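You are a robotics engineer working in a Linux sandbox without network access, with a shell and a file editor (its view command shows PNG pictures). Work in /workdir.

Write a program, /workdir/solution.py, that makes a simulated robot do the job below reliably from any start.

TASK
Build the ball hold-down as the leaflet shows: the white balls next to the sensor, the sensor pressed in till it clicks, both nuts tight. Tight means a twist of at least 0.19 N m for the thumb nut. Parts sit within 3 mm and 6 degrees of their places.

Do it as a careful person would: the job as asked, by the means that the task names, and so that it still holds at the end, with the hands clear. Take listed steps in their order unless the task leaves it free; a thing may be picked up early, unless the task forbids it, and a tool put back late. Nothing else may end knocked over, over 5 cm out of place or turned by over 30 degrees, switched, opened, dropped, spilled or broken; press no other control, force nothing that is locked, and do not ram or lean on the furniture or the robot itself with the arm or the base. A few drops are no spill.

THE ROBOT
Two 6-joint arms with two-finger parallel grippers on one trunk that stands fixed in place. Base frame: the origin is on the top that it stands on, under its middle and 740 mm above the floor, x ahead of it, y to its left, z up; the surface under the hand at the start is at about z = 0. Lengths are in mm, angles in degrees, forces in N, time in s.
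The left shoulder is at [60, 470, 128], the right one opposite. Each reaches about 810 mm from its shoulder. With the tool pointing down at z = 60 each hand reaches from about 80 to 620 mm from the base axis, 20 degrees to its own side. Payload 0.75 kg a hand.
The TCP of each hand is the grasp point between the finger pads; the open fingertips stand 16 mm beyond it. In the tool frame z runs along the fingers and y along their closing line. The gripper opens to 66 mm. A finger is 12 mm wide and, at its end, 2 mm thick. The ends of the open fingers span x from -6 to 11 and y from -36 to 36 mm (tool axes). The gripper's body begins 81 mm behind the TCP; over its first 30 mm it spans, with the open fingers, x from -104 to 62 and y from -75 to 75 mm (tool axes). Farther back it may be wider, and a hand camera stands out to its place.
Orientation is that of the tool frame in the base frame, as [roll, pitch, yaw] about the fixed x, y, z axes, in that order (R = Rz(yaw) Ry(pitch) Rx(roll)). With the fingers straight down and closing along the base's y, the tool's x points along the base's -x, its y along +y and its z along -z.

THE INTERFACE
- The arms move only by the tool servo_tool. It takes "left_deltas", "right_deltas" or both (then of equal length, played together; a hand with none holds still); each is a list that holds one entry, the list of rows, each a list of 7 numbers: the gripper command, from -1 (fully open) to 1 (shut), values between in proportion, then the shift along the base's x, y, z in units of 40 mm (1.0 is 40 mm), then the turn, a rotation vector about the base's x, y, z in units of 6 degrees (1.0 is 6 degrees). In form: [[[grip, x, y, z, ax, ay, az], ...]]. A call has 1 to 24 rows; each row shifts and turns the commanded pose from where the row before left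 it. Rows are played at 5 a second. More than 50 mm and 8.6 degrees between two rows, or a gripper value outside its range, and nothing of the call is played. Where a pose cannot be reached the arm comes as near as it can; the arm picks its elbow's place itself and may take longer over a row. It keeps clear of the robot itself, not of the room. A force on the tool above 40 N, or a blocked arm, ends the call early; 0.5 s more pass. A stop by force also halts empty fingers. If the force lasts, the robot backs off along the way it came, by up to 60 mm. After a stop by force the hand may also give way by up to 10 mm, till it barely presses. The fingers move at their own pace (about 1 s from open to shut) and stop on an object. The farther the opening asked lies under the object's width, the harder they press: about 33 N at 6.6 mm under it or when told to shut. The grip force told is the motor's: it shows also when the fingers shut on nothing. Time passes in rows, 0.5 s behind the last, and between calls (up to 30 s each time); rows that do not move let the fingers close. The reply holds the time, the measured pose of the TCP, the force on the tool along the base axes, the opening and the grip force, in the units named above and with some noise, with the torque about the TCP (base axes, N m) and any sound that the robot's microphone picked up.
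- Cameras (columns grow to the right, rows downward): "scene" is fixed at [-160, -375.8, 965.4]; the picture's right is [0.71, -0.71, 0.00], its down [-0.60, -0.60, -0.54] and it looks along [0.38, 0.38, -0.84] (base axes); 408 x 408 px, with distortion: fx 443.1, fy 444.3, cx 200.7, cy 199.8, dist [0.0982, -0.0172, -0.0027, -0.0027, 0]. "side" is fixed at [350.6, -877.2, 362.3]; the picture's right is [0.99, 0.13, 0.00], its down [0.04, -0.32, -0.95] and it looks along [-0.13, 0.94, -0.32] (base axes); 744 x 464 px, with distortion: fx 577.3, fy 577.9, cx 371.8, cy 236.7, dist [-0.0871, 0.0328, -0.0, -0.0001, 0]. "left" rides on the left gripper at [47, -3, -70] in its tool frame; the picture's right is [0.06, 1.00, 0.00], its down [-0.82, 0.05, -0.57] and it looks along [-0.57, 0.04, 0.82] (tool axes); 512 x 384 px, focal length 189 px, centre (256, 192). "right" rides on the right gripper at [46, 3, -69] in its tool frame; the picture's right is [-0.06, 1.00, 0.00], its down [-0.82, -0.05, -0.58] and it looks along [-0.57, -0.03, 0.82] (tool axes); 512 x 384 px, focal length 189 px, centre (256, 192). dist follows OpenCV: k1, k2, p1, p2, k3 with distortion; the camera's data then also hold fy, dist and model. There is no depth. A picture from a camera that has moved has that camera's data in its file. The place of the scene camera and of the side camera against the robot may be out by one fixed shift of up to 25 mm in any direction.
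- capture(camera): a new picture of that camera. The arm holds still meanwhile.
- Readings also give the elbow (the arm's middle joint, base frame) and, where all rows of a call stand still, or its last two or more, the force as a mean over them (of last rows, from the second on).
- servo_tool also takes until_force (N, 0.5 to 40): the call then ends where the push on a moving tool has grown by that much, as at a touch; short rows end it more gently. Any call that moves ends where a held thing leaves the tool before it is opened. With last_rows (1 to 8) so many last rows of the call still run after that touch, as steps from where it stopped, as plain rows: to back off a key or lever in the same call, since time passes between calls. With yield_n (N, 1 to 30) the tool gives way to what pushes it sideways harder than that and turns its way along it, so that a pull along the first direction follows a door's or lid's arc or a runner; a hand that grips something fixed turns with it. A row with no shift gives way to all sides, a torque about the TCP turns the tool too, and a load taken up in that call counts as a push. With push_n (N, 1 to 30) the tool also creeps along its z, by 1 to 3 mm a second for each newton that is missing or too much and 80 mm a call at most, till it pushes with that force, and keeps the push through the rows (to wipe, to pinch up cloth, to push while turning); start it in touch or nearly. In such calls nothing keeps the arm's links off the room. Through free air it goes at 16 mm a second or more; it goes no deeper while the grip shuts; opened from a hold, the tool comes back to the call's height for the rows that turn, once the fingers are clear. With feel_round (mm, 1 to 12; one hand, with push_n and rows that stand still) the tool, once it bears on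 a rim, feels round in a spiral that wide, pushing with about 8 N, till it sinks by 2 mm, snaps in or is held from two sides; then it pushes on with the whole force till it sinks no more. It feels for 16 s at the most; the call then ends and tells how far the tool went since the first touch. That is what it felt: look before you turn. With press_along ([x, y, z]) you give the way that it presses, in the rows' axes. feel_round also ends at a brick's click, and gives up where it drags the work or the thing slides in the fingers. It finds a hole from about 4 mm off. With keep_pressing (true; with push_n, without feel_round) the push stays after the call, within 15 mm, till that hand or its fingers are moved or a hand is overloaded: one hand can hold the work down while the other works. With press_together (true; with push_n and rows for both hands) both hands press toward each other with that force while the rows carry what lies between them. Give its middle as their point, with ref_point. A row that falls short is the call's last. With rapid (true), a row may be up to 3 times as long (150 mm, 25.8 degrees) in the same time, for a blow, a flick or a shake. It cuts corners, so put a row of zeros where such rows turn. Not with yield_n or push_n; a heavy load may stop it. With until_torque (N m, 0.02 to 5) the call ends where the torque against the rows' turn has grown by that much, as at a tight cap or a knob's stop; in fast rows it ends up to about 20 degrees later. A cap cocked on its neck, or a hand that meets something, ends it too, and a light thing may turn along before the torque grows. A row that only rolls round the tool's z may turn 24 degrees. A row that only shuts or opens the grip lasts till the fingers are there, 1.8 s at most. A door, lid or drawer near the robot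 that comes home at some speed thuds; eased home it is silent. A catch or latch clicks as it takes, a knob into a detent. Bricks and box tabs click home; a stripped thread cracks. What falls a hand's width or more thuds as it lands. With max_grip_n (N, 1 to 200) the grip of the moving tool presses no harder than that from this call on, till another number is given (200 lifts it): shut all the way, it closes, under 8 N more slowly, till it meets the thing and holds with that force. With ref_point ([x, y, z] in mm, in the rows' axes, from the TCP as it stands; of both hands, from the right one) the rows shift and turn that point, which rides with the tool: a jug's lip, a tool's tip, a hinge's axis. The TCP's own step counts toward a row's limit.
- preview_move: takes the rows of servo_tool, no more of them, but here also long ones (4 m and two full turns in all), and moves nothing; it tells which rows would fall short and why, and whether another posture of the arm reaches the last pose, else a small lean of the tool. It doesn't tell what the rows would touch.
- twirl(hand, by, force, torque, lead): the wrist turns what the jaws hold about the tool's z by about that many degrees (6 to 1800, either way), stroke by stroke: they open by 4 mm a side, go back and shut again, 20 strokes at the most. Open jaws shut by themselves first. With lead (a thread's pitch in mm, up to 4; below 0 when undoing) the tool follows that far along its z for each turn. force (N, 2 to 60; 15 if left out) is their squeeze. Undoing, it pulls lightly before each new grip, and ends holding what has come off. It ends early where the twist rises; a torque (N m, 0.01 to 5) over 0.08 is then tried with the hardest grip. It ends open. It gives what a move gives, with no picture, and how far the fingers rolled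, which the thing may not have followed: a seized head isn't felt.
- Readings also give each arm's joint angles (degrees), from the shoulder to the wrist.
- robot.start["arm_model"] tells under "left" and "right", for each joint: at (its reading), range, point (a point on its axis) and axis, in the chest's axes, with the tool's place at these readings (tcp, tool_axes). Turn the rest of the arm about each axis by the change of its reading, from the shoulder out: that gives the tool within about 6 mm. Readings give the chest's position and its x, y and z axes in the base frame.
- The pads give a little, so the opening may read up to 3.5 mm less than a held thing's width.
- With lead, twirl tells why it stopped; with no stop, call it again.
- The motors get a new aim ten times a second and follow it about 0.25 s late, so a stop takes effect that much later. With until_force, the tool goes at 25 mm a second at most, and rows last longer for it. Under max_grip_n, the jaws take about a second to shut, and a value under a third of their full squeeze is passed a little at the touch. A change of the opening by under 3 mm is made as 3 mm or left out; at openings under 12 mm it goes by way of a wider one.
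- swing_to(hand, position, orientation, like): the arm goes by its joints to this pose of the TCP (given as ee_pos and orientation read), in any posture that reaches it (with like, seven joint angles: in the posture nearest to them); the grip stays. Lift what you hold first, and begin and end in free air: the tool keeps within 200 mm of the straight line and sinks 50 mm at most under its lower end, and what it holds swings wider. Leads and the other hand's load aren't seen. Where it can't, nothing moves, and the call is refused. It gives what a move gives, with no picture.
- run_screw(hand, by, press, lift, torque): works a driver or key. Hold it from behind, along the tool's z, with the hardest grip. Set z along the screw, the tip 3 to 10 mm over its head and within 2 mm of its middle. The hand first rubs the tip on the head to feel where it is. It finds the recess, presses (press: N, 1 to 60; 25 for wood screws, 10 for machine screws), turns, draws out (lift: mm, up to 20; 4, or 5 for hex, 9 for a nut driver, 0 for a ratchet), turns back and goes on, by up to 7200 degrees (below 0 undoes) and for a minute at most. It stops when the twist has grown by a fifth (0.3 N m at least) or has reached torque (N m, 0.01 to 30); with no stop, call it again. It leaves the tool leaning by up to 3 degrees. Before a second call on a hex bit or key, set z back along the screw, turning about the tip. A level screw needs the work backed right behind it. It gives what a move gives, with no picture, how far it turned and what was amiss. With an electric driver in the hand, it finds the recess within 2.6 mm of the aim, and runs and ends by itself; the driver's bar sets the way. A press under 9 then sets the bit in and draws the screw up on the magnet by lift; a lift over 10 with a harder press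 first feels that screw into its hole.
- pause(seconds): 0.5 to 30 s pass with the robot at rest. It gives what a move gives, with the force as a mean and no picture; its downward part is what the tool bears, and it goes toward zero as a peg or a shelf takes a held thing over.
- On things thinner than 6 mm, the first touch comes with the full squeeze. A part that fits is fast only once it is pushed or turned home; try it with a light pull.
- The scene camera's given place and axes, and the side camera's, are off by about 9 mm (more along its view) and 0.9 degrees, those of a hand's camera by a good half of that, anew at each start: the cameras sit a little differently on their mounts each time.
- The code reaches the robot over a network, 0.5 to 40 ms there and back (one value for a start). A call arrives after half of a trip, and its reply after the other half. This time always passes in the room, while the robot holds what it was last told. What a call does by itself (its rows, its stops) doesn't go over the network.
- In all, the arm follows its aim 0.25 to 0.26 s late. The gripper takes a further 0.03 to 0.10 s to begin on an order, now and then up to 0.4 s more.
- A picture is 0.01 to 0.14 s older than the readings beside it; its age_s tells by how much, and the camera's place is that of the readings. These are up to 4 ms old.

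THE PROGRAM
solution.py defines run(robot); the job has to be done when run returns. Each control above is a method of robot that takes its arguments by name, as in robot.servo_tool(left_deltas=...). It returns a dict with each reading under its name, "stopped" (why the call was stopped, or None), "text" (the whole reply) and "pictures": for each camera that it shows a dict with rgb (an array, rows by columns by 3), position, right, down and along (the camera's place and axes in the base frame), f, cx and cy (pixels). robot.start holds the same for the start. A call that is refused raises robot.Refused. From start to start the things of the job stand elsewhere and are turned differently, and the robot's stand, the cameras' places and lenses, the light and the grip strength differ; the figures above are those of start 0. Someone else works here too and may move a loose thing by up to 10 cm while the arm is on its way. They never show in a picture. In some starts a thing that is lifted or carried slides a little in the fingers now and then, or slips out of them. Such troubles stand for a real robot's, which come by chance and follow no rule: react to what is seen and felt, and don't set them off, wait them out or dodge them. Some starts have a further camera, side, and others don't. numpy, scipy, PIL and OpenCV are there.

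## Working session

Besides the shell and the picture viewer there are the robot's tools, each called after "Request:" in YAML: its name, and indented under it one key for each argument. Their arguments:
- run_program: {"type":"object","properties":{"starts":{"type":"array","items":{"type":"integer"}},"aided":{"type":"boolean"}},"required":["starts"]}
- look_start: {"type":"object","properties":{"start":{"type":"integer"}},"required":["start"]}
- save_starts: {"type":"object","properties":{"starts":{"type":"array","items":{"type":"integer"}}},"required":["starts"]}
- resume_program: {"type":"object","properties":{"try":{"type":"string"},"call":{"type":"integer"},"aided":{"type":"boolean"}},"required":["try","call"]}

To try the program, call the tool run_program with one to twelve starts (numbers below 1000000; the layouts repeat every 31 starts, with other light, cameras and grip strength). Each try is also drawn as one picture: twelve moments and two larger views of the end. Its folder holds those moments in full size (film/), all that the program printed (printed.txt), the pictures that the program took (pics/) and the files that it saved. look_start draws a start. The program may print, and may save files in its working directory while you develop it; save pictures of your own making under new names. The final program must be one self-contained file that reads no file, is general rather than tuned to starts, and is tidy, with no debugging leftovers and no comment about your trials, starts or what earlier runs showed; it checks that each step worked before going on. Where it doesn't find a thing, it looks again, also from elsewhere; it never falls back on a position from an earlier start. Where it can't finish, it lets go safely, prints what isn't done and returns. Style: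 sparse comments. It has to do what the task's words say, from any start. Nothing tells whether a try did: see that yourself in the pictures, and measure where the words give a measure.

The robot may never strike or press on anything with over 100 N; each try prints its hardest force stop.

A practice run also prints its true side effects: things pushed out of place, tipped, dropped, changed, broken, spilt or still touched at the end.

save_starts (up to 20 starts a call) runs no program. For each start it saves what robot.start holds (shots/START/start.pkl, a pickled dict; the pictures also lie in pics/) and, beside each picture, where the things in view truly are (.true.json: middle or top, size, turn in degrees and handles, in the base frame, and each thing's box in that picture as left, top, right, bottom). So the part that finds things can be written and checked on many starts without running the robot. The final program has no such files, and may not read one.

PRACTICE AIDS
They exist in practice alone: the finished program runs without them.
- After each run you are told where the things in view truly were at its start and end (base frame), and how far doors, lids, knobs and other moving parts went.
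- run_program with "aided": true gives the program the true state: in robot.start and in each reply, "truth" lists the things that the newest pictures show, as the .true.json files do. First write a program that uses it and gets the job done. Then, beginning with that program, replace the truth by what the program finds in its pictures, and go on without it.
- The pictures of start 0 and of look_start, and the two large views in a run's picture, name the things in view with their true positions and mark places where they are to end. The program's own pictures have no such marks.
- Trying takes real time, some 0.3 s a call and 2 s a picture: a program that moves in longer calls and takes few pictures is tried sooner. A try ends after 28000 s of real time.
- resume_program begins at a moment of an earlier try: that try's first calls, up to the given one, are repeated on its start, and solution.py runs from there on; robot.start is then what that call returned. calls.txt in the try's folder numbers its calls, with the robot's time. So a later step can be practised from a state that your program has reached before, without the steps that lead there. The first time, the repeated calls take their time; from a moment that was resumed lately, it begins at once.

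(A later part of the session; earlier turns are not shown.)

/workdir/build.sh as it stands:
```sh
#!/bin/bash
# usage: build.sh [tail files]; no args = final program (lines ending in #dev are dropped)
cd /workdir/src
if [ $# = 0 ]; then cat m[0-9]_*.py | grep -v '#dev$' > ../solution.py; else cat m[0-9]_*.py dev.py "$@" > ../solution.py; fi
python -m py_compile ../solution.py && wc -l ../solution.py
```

```bash
cd /workdir; cat src/m5_plan.py src/m6_setup.py | grep -v '#dev$'
```

```text
# ---------------------------------------------------------------- keeping clear

LEAFLET_HALF_WIDTH, LEAFLET_SLOPE = 225., .3
TABLE = grid((-40, 580), (-560, 560), TRAY_TOP, CHART_STEP)
FAR_CORNER = grid((520, 720), (430, 520), 0, CHART_STEP)
BOX_MIDDLE, BOX_HALF, BOX_TOP = 470., 125., 90.


def gripper_cloud(opening):
    points = []
    for depth in (0, 6, 13, 22, 32, 44, 58, 76):
        for y in np.linspace(opening / 2, opening / 2 + 2.5 + .5 * depth, 2 if depth < 30 else 4):
            for x in np.linspace(-4 - .17 * depth, 9 + .2 * depth, 2 if depth < 13 else 3):
                points += [[x, y, FINGERTIP - depth], [x, -y, FINGERTIP - depth]]
    camera = lattice([40, 62], [-22, 0, 22], [-80, -62])
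    body = lattice(np.linspace(-104, 62, 7), np.linspace(-75, 75, 7), [-81])
    back = lattice(np.linspace(-120, 62, 6), [-70, -25, 25, 70], [-120, -155])
    back = back[(abs(back[:, 1]) > 50) | (back[:, 0] < -100) | (back[:, 0] > 50)]
    return np.vstack([points, camera, body, back, ring(45, -215, 8)])


def post_distance(X, xy, radius, top):
    return np.hypot(np.maximum(norm(X[..., :2] - xy[:2]) - radius, 0), np.maximum(X[..., 2] - top, 0))


def block_distance(X, frame, half_length, half_width, top):
    flat = np.maximum(abs(frame.local(X)[..., :2]) - [half_length, half_width], 0)
    return np.hypot(norm(flat), np.maximum(X[..., 2] - top, 0))


def trunk_distance(X):
    lean = np.clip(X[..., 2] - 130, 0, None) * .3
    pole = np.hypot(X[..., 0] + lean, X[..., 1]) - 24
    posts = (0, 53, 46), (0, 42, 112), (470, 80, 150), (-470, 80, 150)
    return np.min([pole] + [post_distance(X, np.array([60 * (y != 0), y]), r, top) for y, r, top in posts], axis=0)


def leaflet_distance(X, leaflet):
    x, y, z = np.moveaxis(leaflet.local(X), -1, 0)
    gaps = np.stack([(LEAFLET_SLOPE * z - x) * .95, abs(y) - LEAFLET_HALF_WIDTH, z - 380], -1)
    return np.where((gaps > 0).any(-1), norm(np.maximum(gaps, 0)), gaps.max(-1))


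class Room:
    """What stands on the table, as far as it is known."""

    def __init__(self):
        self.leaflet = Frame(np.array([400., 0., 0.]), 0.)
        self.carrier = None
        self.tray = None
        self.box_fronts = {1: 520., -1: 520.}
        self.brown = np.zeros(TABLE.shape[:2], np.float32)
        self.things = []
        self.fitted = []
        self.surveyed = False

    def distance(self, X, ignore=()):
        """The least distance from each set of points (the last axis but one) to anything."""
        flat = X.reshape(-1, 3)
        d = np.minimum(trunk_distance(flat), leaflet_distance(flat, self.leaflet) + 18 * ("leaflet" in ignore))
        for side, front in self.box_fronts.items():
            box = Frame(np.array([front + BOX_HALF, side * BOX_MIDDLE, 0]))
            d = np.minimum(d, block_distance(flat, box, BOX_HALF, BOX_HALF, BOX_TOP))
        low = flat[:, 2] < 110
        near = flat[low]
        if len(near):
            gaps = [d[low]] + [near[:, 2] * (20 if "table" in ignore else 1)]
            posts = [post for thing in self.things if thing not in ignore for post in thing.posts()]
            if self.carrier and "plate" not in ignore:
                gaps.append(block_distance(near, self.carrier, 106, 53, PLATE_TOP))
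                bracket = Frame(self.carrier.world(SOCKET), self.carrier.yaw)
                gaps.append(block_distance(near, bracket, 19, 17, PLATE_TOP))
            if self.carrier and "studs" not in ignore:
                posts += [(stud, r, top) for stud in self.carrier.world(STUDS) for r, top in ((8, 39), (3, STUD_TOP))]
            if "fitted" not in ignore:
                posts += [post for thing in self.fitted for post in thing.placed(self.carrier).posts()]
            if self.tray and "tray" not in ignore:
                gaps.append(block_distance(near, self.tray, *TRAY, TRAY_TOP))
            lower, upper = near.min(0)[:2] - 60, near.max(0)[:2] + 60
            gaps += [post_distance(near, *post) for post in posts
                     if ((post[0][:2] > lower) & (post[0][:2] < upper)).all()]
            d[low] = np.min(gaps, axis=0)
        return d.reshape(X.shape[:-1]).min(-1)

    def clearance(self, arm, q, cloud, ignore=()):
        """How near the arm comes to anything. What is ignored is so only for the fingertips."""
        p, R = arm.fk(q)
        X = p[..., None, :] + cloud @ flip(R)
        wrist = p - arm.hand * R[..., 2]
        elbow = arm.shoulder + arm.upper * (turn(2, q[..., 0]) @ turn(1, q[..., 1] + arm.crank))[..., 2]
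        forearm = wrist[..., None, :] + np.linspace(0, .6, 5)[:, None] * (elbow - wrist)[..., None, :]
        tips = cloud[:, 2] > -30
        return np.minimum(np.minimum(self.distance(X[..., tips, :], ignore), self.distance(X[..., ~tips, :]) - 3),
                          self.distance(forearm) - 40)

    def route(self, arm, goal, cloud, margin=22.):
        """A path through the joints' space that lifts or draws in as much as it needs to."""
        t = np.linspace(0, 1, 33)[:, None]
        ends = self.clearance(arm, np.array([arm.q, goal]), cloud)
        wanted = np.minimum(margin, np.minimum(ends[0] - 2 + 100 * t[:, 0], ends[1] - 2 + 100 * (1 - t[:, 0])))
        best = -np.inf, None
        for shoulder, elbow in ((0, 0), (-5, 0), (-10, 0), (-18, 5), (-25, 25), (-32, 15), (-40, 45), (-15, -10)):
            bump = np.clip(np.minimum(t, 1 - t) * 4, 0, 1)
            progress = np.clip((t - .12) / .76, 0, 1) if shoulder else t
            lift = np.array([0, shoulder, elbow, 0, -(shoulder + elbow) / 2, 0]) * DEG
            path = arm.meant + progress * (goal - arm.meant) + np.sin(bump * np.pi / 2) * lift
            span = np.sort([arm.q, goal], axis=0)
            path = np.clip(path, np.minimum(arm.limits[:, 0] + arm.offset, span[0]),
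                           np.maximum(arm.limits[:, 1] + arm.offset, span[1]))
            shortfall = (self.clearance(arm, path, cloud) - wanted).min()
            if shortfall > best[0]:
                best = shortfall, path
            if shortfall >= 0:
                break
        if best[0] < 6 - margin:
            raise Trouble("no clear way for the %s arm" % arm.name)
        return best[1]

    def open_table(self, view, with_carrier=False):
        """A test for the places where this view can show loose parts."""
        def usable(X):
            C, local = self.leaflet.local(view.C), self.leaflet.local(X)
            ahead, behind = LEAFLET_SLOPE * C[2] - C[0], local[..., 0] - LEAFLET_SLOPE * local[..., 2] + 8
            share = ahead / np.maximum(ahead + behind, 1)
            screened = (behind > 0) & (abs(C[1] + share * (local[..., 1] - C[1])) < LEAFLET_HALF_WIDTH)
            covered = np.zeros(X.shape[:-1], bool)
            for z in () if with_carrier else (0, PLATE_TOP):
                crossing = view.C + (X - view.C) * (view.C[2] - z) / (view.C[2] - X[..., 2:])
                x, y, _ = np.moveaxis(self.carrier.local(crossing), -1, 0)
                covered |= ((abs(x) < 112) & (abs(y) < 59)) | ((abs(x - 128) < 23) & (abs(y) < 23))
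            bases = np.min([norm(X[..., :2] - [60, y]) - 75 for y in (-470, 470)] + [norm(X[..., :2]) - 58], axis=0)
            on_table = (X[..., 0] > -110) & (X[..., 0] < 680) & (abs(X[..., 1]) < 585)
            return on_table & ~screened & ~covered & (bases > 0)
        return usable

    def follow_carrier(self, view, held=None, reach=25.):
        """The carrier as this picture shows it, or None if it is not within reach of where it was."""
        seen = reach <= 25 and locate_carrier(view, self.carrier, self.fitted, held, .62)
        if not seen:
            rough = spot_plate(view)[1]
            frames = [Frame(frame.world([shift, 0, 0]), frame.yaw) for shift in range(-56, 57, 14)
                      for frame in ([self.carrier, rough.facing(self.carrier.yaw)] if rough else [self.carrier])]
            fits = [locate_carrier(view, frame, self.fitted, held, .45) for frame in frames
                    if norm(frame.origin - self.carrier.origin) < reach]
            seen = max(filter(None, fits), key=lambda fit: fit.score, default=None)
        if seen:
            self.carrier = Frame(at(seen.p, PLATE_TOP), seen.yaw)
        return seen

    def forget(self, thing):
        self.things = [other for other in self.things if other is not thing]

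    def others(self, thing=None):
        built_in = [part.placed(self.carrier) for part in self.fitted]
        return [other for other in self.things if other is not thing] + built_in

    def on_tray(self, p):
        return bool(self.tray) and bool((abs(self.tray.local(p)[:2]) < TRAY).all())

    def follow_tray(self, view):
        (top, seen), (foot, _) = view.chart(view.warm, TABLE), view.chart(view.warm, TABLE * [1, 1, 0])
        seen &= self.open_table(view)(TABLE) & (view.slant(TABLE) < 1.3)
        change = .6 * seen * ((np.minimum(top, foot) > .2) - self.brown)
        self.brown += change
        if abs(change).sum() > 40:
            score, frame = best_match(self.brown, TABLE, tray_pattern, np.arange(0, 180, 3) * DEG)
            self.tray = Frame(at(frame.origin, 0), frame.yaw) if score > .2 else None

    def follow_boxes(self, view):
        """The table's far corners count as taken up by boxes, from where the bare table is seen to end."""
        for side in self.box_fronts:
            X = FAR_CORNER * [1, side, 1]
            (light, seen), (warm, _) = view.chart(view.light, X), view.chart(view.warm, X)
            seen &= view.slant(X) < 2.2
            bare = (seen & (abs(warm) < .12) & (light < 1.3)).sum(1) > .7 * np.maximum(seen.sum(1), X.shape[1] / 2)
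            self.box_fronts[side] = max(self.box_fronts[side], X[0, 0, 0] + CHART_STEP * (np.cumprod(bare).sum() - 2))

    def update(self, view):
        """Brings the loose parts in line with a picture. One that turns up after the survey may have fallen."""
        usable = self.open_table(view)
        self.follow_tray(view)
        self.follow_boxes(view)
        plain_things = [thing for thing in self.things if not (thing.stray or thing.doubtful)]
        found = detect(view, usable, plain_things, self.tray)

        def plain(X):
            return view.sees(X) & (view.slant(X) < 1.1) & usable(X)

        def apart(a, b):
            return norm(view.ground(view.project(b.p), a.p[2]) - a.p)

        for known in plain_things:
            match = min((thing for thing in found if thing.kind == known.kind),
                        key=lambda thing: apart(known, thing), default=None)
            if match and apart(known, match) < 18:
                found.remove(match)
                known.trust = min(known.trust + 1, 3)
                if match.seen_from < 1.3 * known.seen_from or apart(known, match) > 8:
                    known.p, known.R, known.seen_from = match.p, match.R, match.seen_from
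            elif plain(known.p + ring(20)).all():
                known.trust -= 1
                if known.trust <= 0:
                    self.things.remove(known)
        odd = [thing for thing in self.things if thing.stray or thing.doubtful]
        self.things += [replace(thing, doubtful=self.surveyed and thing.kind in DRUMS)
                        for thing in found if all(apart(other, thing) > 20 for other in odd)]

    def suspect(self, view, kind):
        """Notes what might be parts of this kind that lie in an odd way or place."""
        for p in blots(view, kind, self.open_table(view, True), self.others()):
            raised = view.ground(view.project(p), PLATE_TOP + 12)
            p = raised if (abs(self.carrier.local(raised)[:2]) < [106, 53]).all() else p
            thing = find_stray([view], kind, p, self.others())
            if thing:
                self.things.append(replace(thing, p=view.ground(view.project(thing.p), p[2]), doubtful=True))

    def admit(self, thing):
        """Enters a stray in place of what was thought to be there. If low enough, it rests on table or tray."""
        height, level = rest_height(thing.kind, thing.lean), TRAY_TOP * self.on_tray(thing.p)
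        thing.p = at(thing.p, level + height) if thing.p[2] - height < level + 9 else thing.p
        self.things = [other for other in self.things if norm((other.p - thing.p)[:2]) > 14] + [thing]

# ---------------------------------------------------------------- getting to know the place

SEARCH_SPOTS = lattice([80, 240, 400, 560], np.linspace(-475, 475, 6), [0])


class Bench:
    """The two arms and what they have seen."""

    def __init__(self, robot):
        self.arms = [Arm(robot, "left"), Arm(robot, "right")]
        self.room = Room()
        self.busy = None

    def home(self, arm):
        p = np.array([270., 450 * arm.side, 260.])
        return arm.ik(p, attitude(-arm.side * np.pi / 2))

    def travel(self, arm, goal, load=None):
        if self.busy not in (None, arm):
            self.travel(self.busy, self.home(self.busy))
        self.busy = arm
        cloud = gripper_cloud(arm.opening)
        cloud = cloud if load is None else np.vstack([cloud, load])
        for _ in range(3):
            if arm.follow(arm.paced(self.room.route(arm, goal, cloud))):
                return
            if load is not None:
                break
        raise Trouble("the %s arm was stopped on its way" % arm.name)

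    def lift(self, arm, height):
        p, R = arm.pose()
        for share in (1., .6, .3):
            if arm.allowed(arm.ik(p + share * height * UP, R)):
                return arm.line(p + share * height * UP, R)

    def look_from(self, arm, q):
        self.travel(arm, q)
        return arm.capture()

    def survey(self, arm, x):
        views = []
        for y in (450, 310, 170, 40):
            q = arm.ik(np.array([x, y * arm.side, 260.]), attitude(-arm.side * np.pi / 2))
            if arm.allowed(q):
                views.append(self.look_from(arm, q))
        return views

    def viewpoints(self, arm, target, distances):
        """Joint angles with which the hand's camera has the target in plain view."""
        yaw, tilt, side, distance = lattice(np.arange(-90, 91, 30), [-15, 5, 25], [-18, 0, 18], distances).T
        R = attitude(arm.bearing(target) + yaw * DEG, tilt * DEG, side * DEG)
        offset = arm.mount[0] + distance[:, None] * [-.12, 0, 1]
        q = arm.ik(target - np.einsum("nij,nj->ni", R, offset), R)
        q = q[arm.allowed(q)]
        return q[self.room.clearance(arm, q, gripper_cloud(OPEN)) > 45] if len(q) else q

    def varied_views(self, arm, target, count):
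        q, chosen = self.viewpoints(arm, target, [200, 290]), []
        while len(chosen) < min(count, len(q)):
            spread = norm((q[:, None] - np.array(chosen or [q.mean(0)])) * [1, 2, 1.5, 1.5, 1.5, .6])
            chosen.append(q[spread.min(1).argmax()])
        return [self.look_from(arm, q) for q in sorted(chosen, key=lambda q: q[5] * arm.side)]

    def overlook(self, target, distance, roll=0.):
        """A picture of the target from as straight above as may be; failing that, from where the hand is."""
        choices = []
        for arm in self.arms:
            for q in self.viewpoints(arm, target, [distance]):
                tilt = np.arccos(-arm.fk(q)[1][2, 2])
                choices.append((tilt + .15 * abs(q[5] - roll) + .25 * (arm is not self.busy), arm, q))
        if not choices:
            return self.busy.capture()
        _, arm, q = min(choices, key=lambda choice: choice[0])
        arm.opening = OPEN
        return self.look_from(arm, q)

    def find_carrier_again(self):
        """Gives a picture of the carrier from above."""
        for distance, roll in ((220., 0.), (220., .5), (290., 1.), (290., -1.), (220., -.5)):
            before = self.room.carrier.origin
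            view = self.overlook(before, distance, roll)
            if self.room.follow_carrier(view, reach=160.) and norm(self.room.carrier.origin - before) < 20:
                return view
        raise Trouble("the carrier is not in sight")

    def get_bearings(self, x):
        """Looks over the table and calibrates both arms on the carrier. Gives the pictures, if they agree."""
        left, right = self.arms
        self.travel(left, self.home(left))
        views = self.survey(right, x) + self.survey(left, x)
        score, carrier = max(map(spot_plate, views), key=lambda found: found[0])
        if score < .1:
            return None
        self.room.carrier = carrier
        foot = max(self.room.leaflet.origin[0], carrier.world(rectangle(106, 53))[:, 0].max() + 20)
        self.room.leaflet = Frame(np.array([foot, 0., 0.]))
        for arm in self.arms:
            views += self.varied_views(arm, carrier.origin, 7)
        frames = [spot_plate(view)[1] for view in views]
        sightings = [frame and plate_sighting(view, frame.facing(carrier.yaw)) for view, frame in zip(views, frames)]
        sightings = [sighting for sighting in sightings if sighting]
        if min(sum(sighting[0].arm is arm for sighting in sightings) for arm in self.arms) < 3:
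            return None
        corrections, self.room.carrier, misfit = calibrate(self.arms, sightings, carrier)
        if np.percentile(misfit, 85) > 3:
            return None
        for arm, correction in zip(self.arms, corrections):
            arm.recalibrate(correction)
        return views

    def set_up(self):
        views = self.get_bearings(270.) or self.get_bearings(230.) or self.get_bearings(290.)
        if not views:
            raise Trouble("the carrier is not seen well enough")
        for view in views:
            view.place()
        self.room.carrier = toward_bracket(self.room.carrier, views)
        self.room.leaflet = spot_leaflet(views, self.room.carrier) or self.room.leaflet
        for view in views:
            self.room.follow_tray(view)
        for view in views:
            self.room.update(view)
        self.room.surveyed = True
```

```bash
cd /workdir; cat src/m7_handle.py | grep -v '#dev$'
```

```text
# ---------------------------------------------------------------- picking up and putting down

YAWS = np.arange(-180, 180, 10) * DEG
BOTH_WAYS = np.array([0, np.pi])
STEEP_TILTS = np.array([-45, -40, -35, -20, 0, 20, 40, 45, 50, 55]) * DEG
HOVER = 50.
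TIPS_BELOW = {"cup": 5.5, "steel": 6., "white": 6., "nut": 3., "sensor": 5., "cover": 8.}


@dataclass
class Goal:
    """Where a part's origin is to go, and the yaws and the lean that it is to have there."""
    p: np.ndarray
    ignore: tuple
    yaws: np.ndarray = None
    tilts: tuple = (0, 10, 20, 30, -12, -22, -32)
    lean: float = 0.
    place: np.ndarray = None
    hover: float = HOVER
    cost: float = 0.


@dataclass
class Plan:
    """A way to carry a part: its seat in the hand, the span that is gripped, the attitudes for picking and placing."""
    seat: np.ndarray = None
    span: float = None
    picks: np.ndarray = None
    places: np.ndarray = None
    rough: bool = False
    cost: float = 0.
    arm: Arm = None
    thing: Thing = None
    goal: Goal = None

    @property
    def gripped(self):
        return self.arm.width > 8 if self.rough else self.arm.holds(self.span)


NO_PLAN = Plan(cost=np.inf)


def cost_of(plan):
    return plan.cost


def seat_for(kind, tilt, lean=0.):
    """Where in the tool's frame a part's origin is gripped."""
    below, sine = min(5., rest_height(kind, lean) - 2) if lean else TIPS_BELOW[kind], np.sin(tilt)
    return np.array([2.5 + 4 * sine, 0, FINGERTIP - (below - (5.5 - 4 * abs(sine)) * abs(sine)) / np.cos(tilt)])


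def fan(yaws, tilts):
    return attitude(*lattice(np.atleast_1d(yaws), np.atleast_1d(tilts)).T)


def on_table(kind, spot, lean=0., yaws=None):
    return Goal(at(spot, rest_height(kind, lean)), ("table",), yaws, lean=lean)


def styles(thing, goal):
    """The ways to carry a part to a goal."""
    kind, span, yaws = thing.kind, WIDTH[thing.kind], YAWS if goal.yaws is None else goal.yaws
    if kind in BALLS:
        tilts = np.array([0, 15, 30, 42, -15, -30]) * DEG
        yield Plan(seat_for(kind, 0.), span, fan(YAWS[::2], tilts), fan(YAWS[::2], tilts[:-1]))
    elif thing.upright and not goal.lean:
        for tilt in np.array(goal.tilts) * DEG:
            picks = thing.yaw + BOTH_WAYS if kind == "cover" else YAWS
            yield Plan(seat_for(kind, tilt), span, fan(picks, tilt), fan(yaws, tilt))
    else:
        spins = thing.R @ turn(2, YAWS) @ thing.R.T
        for way, tilt in lattice(BOTH_WAYS, STEEP_TILTS):
            after = tilt - np.cos(way) * (thing.lean - goal.lean)
            if -51 * DEG < after < 56 * DEG:
                lower = min((tilt, thing.lean), (after, goal.lean), key=lambda end: rest_height(kind, end[1]))
                picks = spins @ attitude(thing.yaw + way, tilt)
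                yield Plan(seat_for(kind, *lower), span, picks, fan(yaws + way, after))


def rough_styles(thing, _):
    """Ways to draw a part out of a tight place, whichever way round the fingers meet it."""
    for yaw, tilt, shift in lattice(YAWS, np.array([0, 10, 22, 38, 52, -10, -25]) * DEG, [0, 3.5, -3.5]):
        across = BULK[thing.kind] @ thing.R.T @ attitude(yaw)[:, 1]
        span = WIDTH[thing.kind] if thing.upright else np.ptp(across)
        seat = seat_for(thing.kind, tilt, thing.lean) - [0, (across.min() + across.max()) / 2, 0]
        yield Plan(seat + shift * attitude(0., tilt)[0], span, fan(yaw, tilt), fan(YAWS[::3], tilt), rough=True)


class Hands(Bench):
    """Carries parts about. held is the part in the busy arm's hand, with its pose in the tool's frame."""
    held = plan = None

    def stance(self, arm, p, attitudes, seat, opening, ignore, hover=HOVER):
        """The cost and the attitude of the best way to have the seat at p."""
        heights = np.array([hover, 12, 0])[:, None, None] * arm.way_up(p, attitudes)
        q = arm.ik(p - attitudes @ seat + heights, np.broadcast_to(attitudes, (3,) + attitudes.shape))
        possible = arm.allowed(q).all(0)
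        if not possible.any():
            return np.inf, None
        q, attitudes = q[:, possible], attitudes[possible]
        clear = self.room.clearance(arm, q, gripper_cloud(opening), ignore).min(0)
        tilt = np.arccos(np.clip(-attitudes[:, 2, 2], -1, 1)) / DEG
        stretch = np.maximum(50 - (q[1, :, 2] - arm.crank) / DEG, 0)
        cost = .15 * tilt + 30 / np.maximum(clear, .1) + .4 * stretch + 2 * abs(q[2, :, 3]) + .6 * abs(q[2, :, 5]) ** 2
        cost += sum(10 * (abs(q[2] - bad).max(-1) < 15 * DEG) for bad in arm.mishaps)
        for i in np.argsort(cost):
            if clear[i] >= 1 and not arm.meets_itself(q[:, i]):
                return cost[i], attitudes[i]
        return np.inf, None

    def pick_stance(self, plan):
        """Also gives how wide to open the fingers."""
        thing = plan.thing
        ignore = [thing, "table"]
        if thing.kind in BALLS and thing.p[2] > 18:
            ignore.append("tray")
        if thing.stray:
            ignore.append("leaflet")
        for spare, risk in ((13, 0), (7, 30)):
            cost, R = self.stance(plan.arm, thing.p, plan.picks, plan.seat, plan.span + spare, ignore)
            if R is not None:
                break
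        return cost + risk, R, plan.span + spare

    def place_stance(self, plan, seat):
        return self.stance(plan.arm, plan.goal.p, plan.places, seat, plan.span + 7, plan.goal.ignore, plan.goal.hover)

    def best_plan(self, things, goals, ways=styles):
        """The cheapest plan, with the one attitude to pick in."""
        best, placing, picking = NO_PLAN, {}, {}
        for arm, thing, (i, goal) in product(self.arms, things, enumerate(goals)):
            for j, style in enumerate(ways(thing, goal)):
                plan = replace(style, arm=arm, thing=thing, goal=goal)
                if (arm, thing, j) not in picking:
                    picking[arm, thing, j] = self.pick_stance(plan)
                cost, R, _ = picking[arm, thing, j]
                cost += goal.cost + 2 * (arm is not self.busy) + 3 * (thing.trust < 2)
                if cost < best.cost:
                    key = arm, i, j, (thing.kind == "cover" or not thing.upright) and thing
                    if key not in placing:
                        placing[key] = self.place_stance(plan, plan.seat)[0]
                    best = min(best, replace(plan, cost=cost + placing[key], picks=R), key=cost_of)
        return best

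    def check_hold(self):
        if not self.plan.gripped:
            raise Trouble("the %s is not in the hand" % NAMES[self.held.kind])

    def inspect_hold(self, view):
        """Measures how the part sits between the fingers."""
        p, R = view.tool
        held = Thing(self.held.kind, p + R @ self.held.p, R @ self.held.R)
        end_on = held.kind == "cup" and (view.C - held.p) @ held.R[:, 2] > np.cos(21 * DEG) * norm(view.C - held.p)

        def refit(slide, pivot, play):
            start = Thing(held.kind, held.p + slide * R[:, 2], exp_rot(pivot * DEG * R[:, 1]) @ held.R)
            return fit_thing(view, start, lambda x: (start.p + R @ x[:3], exp_rot(R @ x[3:]) @ start.R),
                             [2.5, 1, 1.5, .004, play, .01], (10, 6, 3, 2, 1.5))

        thing, fit = refit(0, 0, .004 if end_on else .08)
        if fit.support < .65:
            thing, fit = max((refit(*start, .08) for start in product((0, 6), (0, -20, 20, -40, 40))),
                             key=lambda found: found[0].score)
        if fit.support < .6:
            raise Trouble("the %s is not seen between the fingers" % NAMES[held.kind])
        self.held = Thing(held.kind, (thing.p - p) @ R, R.T @ thing.R)
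        if thing.R[2, 2] < np.cos(18 * DEG):
            raise Trouble("the %s has turned between the fingers" % NAMES[held.kind])
        if held.kind == "nut" and self.held.p[2] > FINGERTIP + 1:
            raise Trouble("the nut hangs by its edge")

    def righted(self, R, share=1.):
        """The attitude near R in which the held part stands straight, or that share of the way there."""
        axis = R @ self.held.R[:, 2]
        return R @ turn(1, share * np.arctan2((np.cross(axis, UP) * R[..., 1]).sum(-1), axis[..., 2]))

    def sight(self, arm, q, thing):
        """A close picture of a loose part, and the part as that shows it."""
        expected = thing.p
        view = self.look_from(arm, q)
        self.room.update(view)
        if thing.stray:
            close = fit_stray([Patch(view, thing.kind, thing.p, self.room.others(thing))], thing, True)[0]
            alike = True
        else:
            close = fit_standing(view, thing, (8, 5, 3, 2, 1.5), 4.)[0]
            alike = looks_like(view, close) and not (thing.kind == "nut" and collar_shows(view, close))
        if close.score > .5 and alike and norm((close.p - expected)[:2]) < 20:
            return view, close
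        if norm(thing.p - expected) < 5:
            self.room.forget(thing)
            self.room.things += [replace(thing, doubtful=True)] * (thing.kind in DRUMS)
        raise Trouble("the %s is not where it was seen" % NAMES[thing.kind])

    def pinpoint(self, arm, q, thing):
        """Measures a part from q. A ball, on the table or the tray, takes two pictures to tell which."""
        rolled = [q + np.eye(6)[5] * angle for angle in (-1.1, 1.1) if thing.kind in BALLS]
        rolled = [r for r in rolled if arm.allowed(r) and self.room.clearance(arm, r, gripper_cloud(OPEN)) > 12
                  and not arm.meets_itself([r])]
        sights = [self.sight(arm, pose, thing) for pose in sorted(rolled, key=lambda r: abs(r[5] - arm.q[5]))[:1] + [q]]

        def doubt(z):
            spots = [view.ground(view.project(close.p), z) for view, close in sights]
            return norm(spots[0] - spots[-1]) + .2 * abs(z - sights[-1][1].p[2])

        low = rest_height(thing.kind, thing.lean)
        view, close = sights[-1]
        if thing.kind in BALLS:
            level = min(low, ON_TRAY, key=doubt)
        elif thing.stray:
            level = np.clip(close.p[2], thing.p[2] - 1, thing.p[2] + 1.5)
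        else:
            level = low + TRAY_TOP * self.room.on_tray(view.ground(view.project(close.p), low + TRAY_TOP))
        thing.p, thing.R = view.ground(view.project(close.p), level), close.R

    def examine(self, thing):
        """Finds out how a doubtful part lies, from three sides that have a free line of sight."""
        choices = {arm: self.viewpoints(arm, thing.p, [170]) for arm in self.arms}
        if max(map(len, choices.values())) < 3:
            choices = {arm: self.viewpoints(arm, thing.p, [230, 290]) for arm in self.arms}
        arm = max(self.arms, key=lambda arm: len(choices[arm]) * (1 + (arm is self.busy)))
        q, chosen, arm.opening, found = choices[arm], [], OPEN, None
        self.room.things = [other for other in self.room.things
                            if other is thing or not other.doubtful or norm(other.p - thing.p) > 32]
        if len(q):
            p, R = arm.fk(q)
            ways = p + R @ arm.mount[0] - thing.p
            ways /= norm(ways)[:, None]
            free = self.room.distance(thing.p + np.arange(15, 90, 10)[:, None] * ways[:, None], (thing, "table"))
            for _ in range(3):
                spread = norm(ways[:, None] - (ways[chosen] if chosen else ways.mean(0))).min(1)
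                chosen.append(np.argmax(spread * np.clip(free / 10, .2, 1)))
            views = [self.look_from(arm, q[i]) for i in sorted(chosen, key=lambda i: q[i, 5])]
            found = find_stray(views, thing.kind, thing.p, self.room.others(thing))
        self.room.forget(thing)
        if found:
            self.room.admit(found)

    def clear_doubts(self, kind):
        for thing in list(self.room.things):
            if thing.kind == kind and thing.doubtful and thing in self.room.things:
                self.examine(thing)

    def pick(self, plan):
        """Looks at the part from above, then takes it. Gives False if what it sees calls for a new plan."""
        arm, thing, R, name = plan.arm, plan.thing, plan.picks, NAMES[plan.thing.kind]
        arm.opening, planned = OPEN, replace(thing)
        arm.mishaps.append(arm.ik(thing.p - R @ plan.seat, R))
        self.pinpoint(arm, arm.ik(thing.p - R @ plan.seat + HOVER * arm.way_up(thing.p, R), R), thing)
        turned = wrap(thing.yaw - planned.yaw)
        turned = wrap(2 * turned) / 2 if thing.kind == "cover" else turned * (not thing.upright)
        R = turn(2, turned) @ R
        cost, _, opening = self.pick_stance(replace(plan, picks=R[None]))
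        if abs(turned) > 25 * DEG or thing.upright != planned.upright or not np.isfinite(cost):
            return False
        p, up, arm.opening = thing.p - R @ plan.seat, arm.way_up(thing.p, R), opening
        arm.reach(p + (max(top for *_, top in thing.posts()) - thing.p[2] + 12) * up, R, 3.)
        thing.doubtful = thing.kind in DRUMS
        if not arm.reach(p, R, 1.8):
            raise Trouble("the fingers did not get down to the %s" % name)
        there, axes = arm.pose()
        arm.grip(0.)
        if not plan.gripped:
            arm.grip(opening)
            raise Trouble("the fingers missed the %s" % name)
        arm.mishaps.pop()
        self.room.forget(thing)
        x, _, z = (thing.p - there) @ axes
        self.held, self.plan = Thing(thing.kind, np.array([x, plan.seat[1], z]), axes.T @ thing.R), plan
        arm.line(p + HOVER * up, R)
        self.check_hold()
        return True

    def carry(self, plan):
        """Brings the held part over its goal, and gives the tool's attitude for it."""
        arm, held = plan.arm, self.held
        cost, R = self.place_stance(plan, held.p)
        if not np.isfinite(cost):
            raise Trouble("there is no room to put the %s down" % NAMES[held.kind])
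        self.travel(arm, arm.ik(plan.goal.p - R @ held.p + plan.goal.hover * UP, R), held.world(BULK[held.kind]))
        self.check_hold()
        return R

    def let_go(self, spare=7., lift=HOVER):
        self.busy.grip(max(self.busy.width, self.plan.span) + spare)
        self.held = None
        self.lift(self.busy, lift)

    def set_down(self, plan):
        arm, R = plan.arm, self.carry(plan)
        p = plan.goal.p - R @ self.held.p
        arm.reach(p + 9 * UP, R, 3.)
        arm.line(p - 4 * UP, R, 5., touching=True)
        thing = Thing(self.held.kind, plan.goal.p, R @ self.held.R, trust=2)
        thing.R = leaning(thing.yaw, plan.goal.lean)
        steady = thing.upright or (thing.kind == "sensor" and plan.goal.lean == LYING)
        thing.doubtful = thing.kind in DRUMS and (plan.rough or not steady)
        self.let_go(14.)
        self.room.things.append(thing)
        return thing

    def empty_hand(self):
        """Raises the busy hand, and stands what it still holds on a free spot of the table."""
        arm, plan = self.busy, self.plan
        if not (self.held or arm.opening):
            arm.grip(arm.width + 10)
        self.lift(arm, max(0., 100 - arm.pose()[0][2]))
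        if self.held:
            arm.grip(0.)
        if self.held and plan.gripped:
            kind = self.held.kind
            shares = [0.] if plan.goal.lean or kind in BALLS else [1., .6, .3, 0.]
            for share, spot in product(shares, self.free_spots(kind, arm.pose()[0])):
                aside = replace(plan, goal=on_table(kind, spot, plan.goal.lean),
                                places=self.righted(plan.places, share))
                if np.isfinite(self.place_stance(aside, self.held.p)[0]):
                    self.set_down(aside).doubtful = kind in DRUMS
                    return
            raise Trouble("there is no free spot for the %s" % NAMES[kind])
        self.held = None
        arm.grip(OPEN)

    def free_spots(self, kind, near, ignore=None):
        """Places with room for a part, the roomiest and nearest first."""
        X = lattice(np.arange(110, 471, 30), np.arange(-420, 421, 30), [HEIGHT[kind]])
        X = X[[not any(arm.near_base(p) for arm in self.arms) for p in X]]
        room = self.room.distance(X[:, None] * [1, 1, 0] + 8 * UP, (ignore, "table"))
        wanted = 120 if kind == "cover" else 42
        cost = norm(X - near) / 60 + 300 / np.maximum(room - wanted + 12, 1)
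        return X[room > wanted][np.argsort(cost[room > wanted])]

    def staging(self, thing, goals):
        """A plan that puts a part down where, or turned so that, it can be taken to one of the goals.

        Failing that, one that turns it part of the way, or just moves it to where there is more room.
        """
        kind, best = thing.kind, NO_PLAN
        on_the_way = self.free_spots(kind, (thing.p + 2 * goals[0].p) / 3, thing)
        for first in range(0, 60, 6):
            stands = [replace(on_table(kind, spot, 0., yaw + BOTH_WAYS if kind == "cover" else None),
                              cost=self.best_plan([Thing(kind, spot, turn(2, yaw), trust=2)], goals).cost)
                      for spot in on_the_way[first:first + 6] for yaw in (YAWS[18::3] if kind == "cover" else [0.])]
            best = self.best_plan([thing], stands)
            if best.arm:
                return best
        spots = self.free_spots(kind, thing.p, thing)
        if not thing.upright:
            best = self.best_plan([thing], [on_table(kind, spot) for spot in spots[:16]])
        for lean in (LYING, INVERTED):
            if not best.arm and thing.lean > lean - 64 * DEG:
                sideways = np.array([-115, 115]) * DEG
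                yaws = [self.arms[int(spot[1] < 0)].bearing(spot) + sideways for spot in spots[:8]]
                best = self.best_plan([thing], [on_table(kind, spot, lean, ways) for spot, ways in zip(spots, yaws)])
        if not best.arm and kind != "cover":
            best = self.best_plan([thing], [on_table(kind, spot, thing.lean) for spot in spots[:4]], rough_styles)
        return best

    def fetch(self, kind, goals):
        """Ends with a part of this kind in a hand that can take it to one of the goals. Gives that plan."""
        for _ in range(8):
            self.clear_doubts(kind)
            things = [thing for thing in self.room.things if thing.kind == kind]
            things = [thing for thing in things if thing.stray][:1] or things
            if not things:
                raise DeadEnd("no %s is in sight" % NAMES[kind])
            aims = [replace(goal, ignore=goal.ignore + (things[0],) * things[0].stray) for goal in goals]
            plan = self.best_plan([thing for thing in things if thing.upright], aims)
            if plan.arm:
                if self.pick(plan):
                    return plan
                continue
            plan = min((self.staging(thing, aims) for thing in things), key=cost_of)
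            if not plan.arm:
                for thing in things:
                    self.room.update(self.overlook(thing.p, 180.))
                    thing.doubtful = thing.stray
                break
            if self.pick(plan):
                self.set_down(plan)
        raise DeadEnd("the %s cannot be brought to its place" % NAMES[kind])
```

```bash
cd /workdir; ./build.sh; python -c "import solution; print('import ok')"; grep -c '#dev' solution.py; cat tools/smoke.py | head -40; md5sum solution.py; cp solution.py final_048.py.bak
```

```text
2190 ../solution.py
import ok
0
from plan import *
Sim.clear_doubts=lambda s,k:None
d='046_start158'
r=load(d); S=[]
for v in r.views[2:24]:
    sc,fr=spot_plate(v); si=fr and plate_sighting(v,fr.facing(-85*DEG))
    if si: S.append(si)
x,c,mis=calibrate(list(r.arms.values()),S,Frame(np.array([333,47,26.]),-85*DEG)); print(c.origin,np.percentile(mis,[50,85]))
b=resumed(d); old=list(b.room.things); b.room.things=[]; b.room.surveyed=False
for v in list(b.V.values())[:22]: b.room.update(v)
print(sorted(collections.Counter(t.kind for t in b.room.things).items()),len(old))
b=resumed(d,state_at(d,999)); t=b.room.things[-1]
f=find_stray([b.V[n] for n in (413,415,417)],'nut',t.p,b.room.others(t)); print(f.p,f.lean/DEG)
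b.room.suspect(b.V[409],'nut'); print(b.room.follow_carrier(b.V[409]).p)
b=resumed('043_start88',state_at('043_start88',280)); t=[t for t in b.room.things if t.kind=='sensor'][0]
print(find_stray([b.V[n] for n in (275,277,279)],'sensor',t.p,b.room.others(t)).yaw/DEG)
a=b.arms[0]; print(a.paced(a.straight(a.q,a.pose()[0]+50)).shape)
for d in ('046_start147',):
    t=time.time(); b,r=simulate(state_of(d,0),0); print(d,b.picks,r,'%.0fs'%(time.time()-t))
10796cca9828b9a867fc93b48968ddaa  solution.py
```

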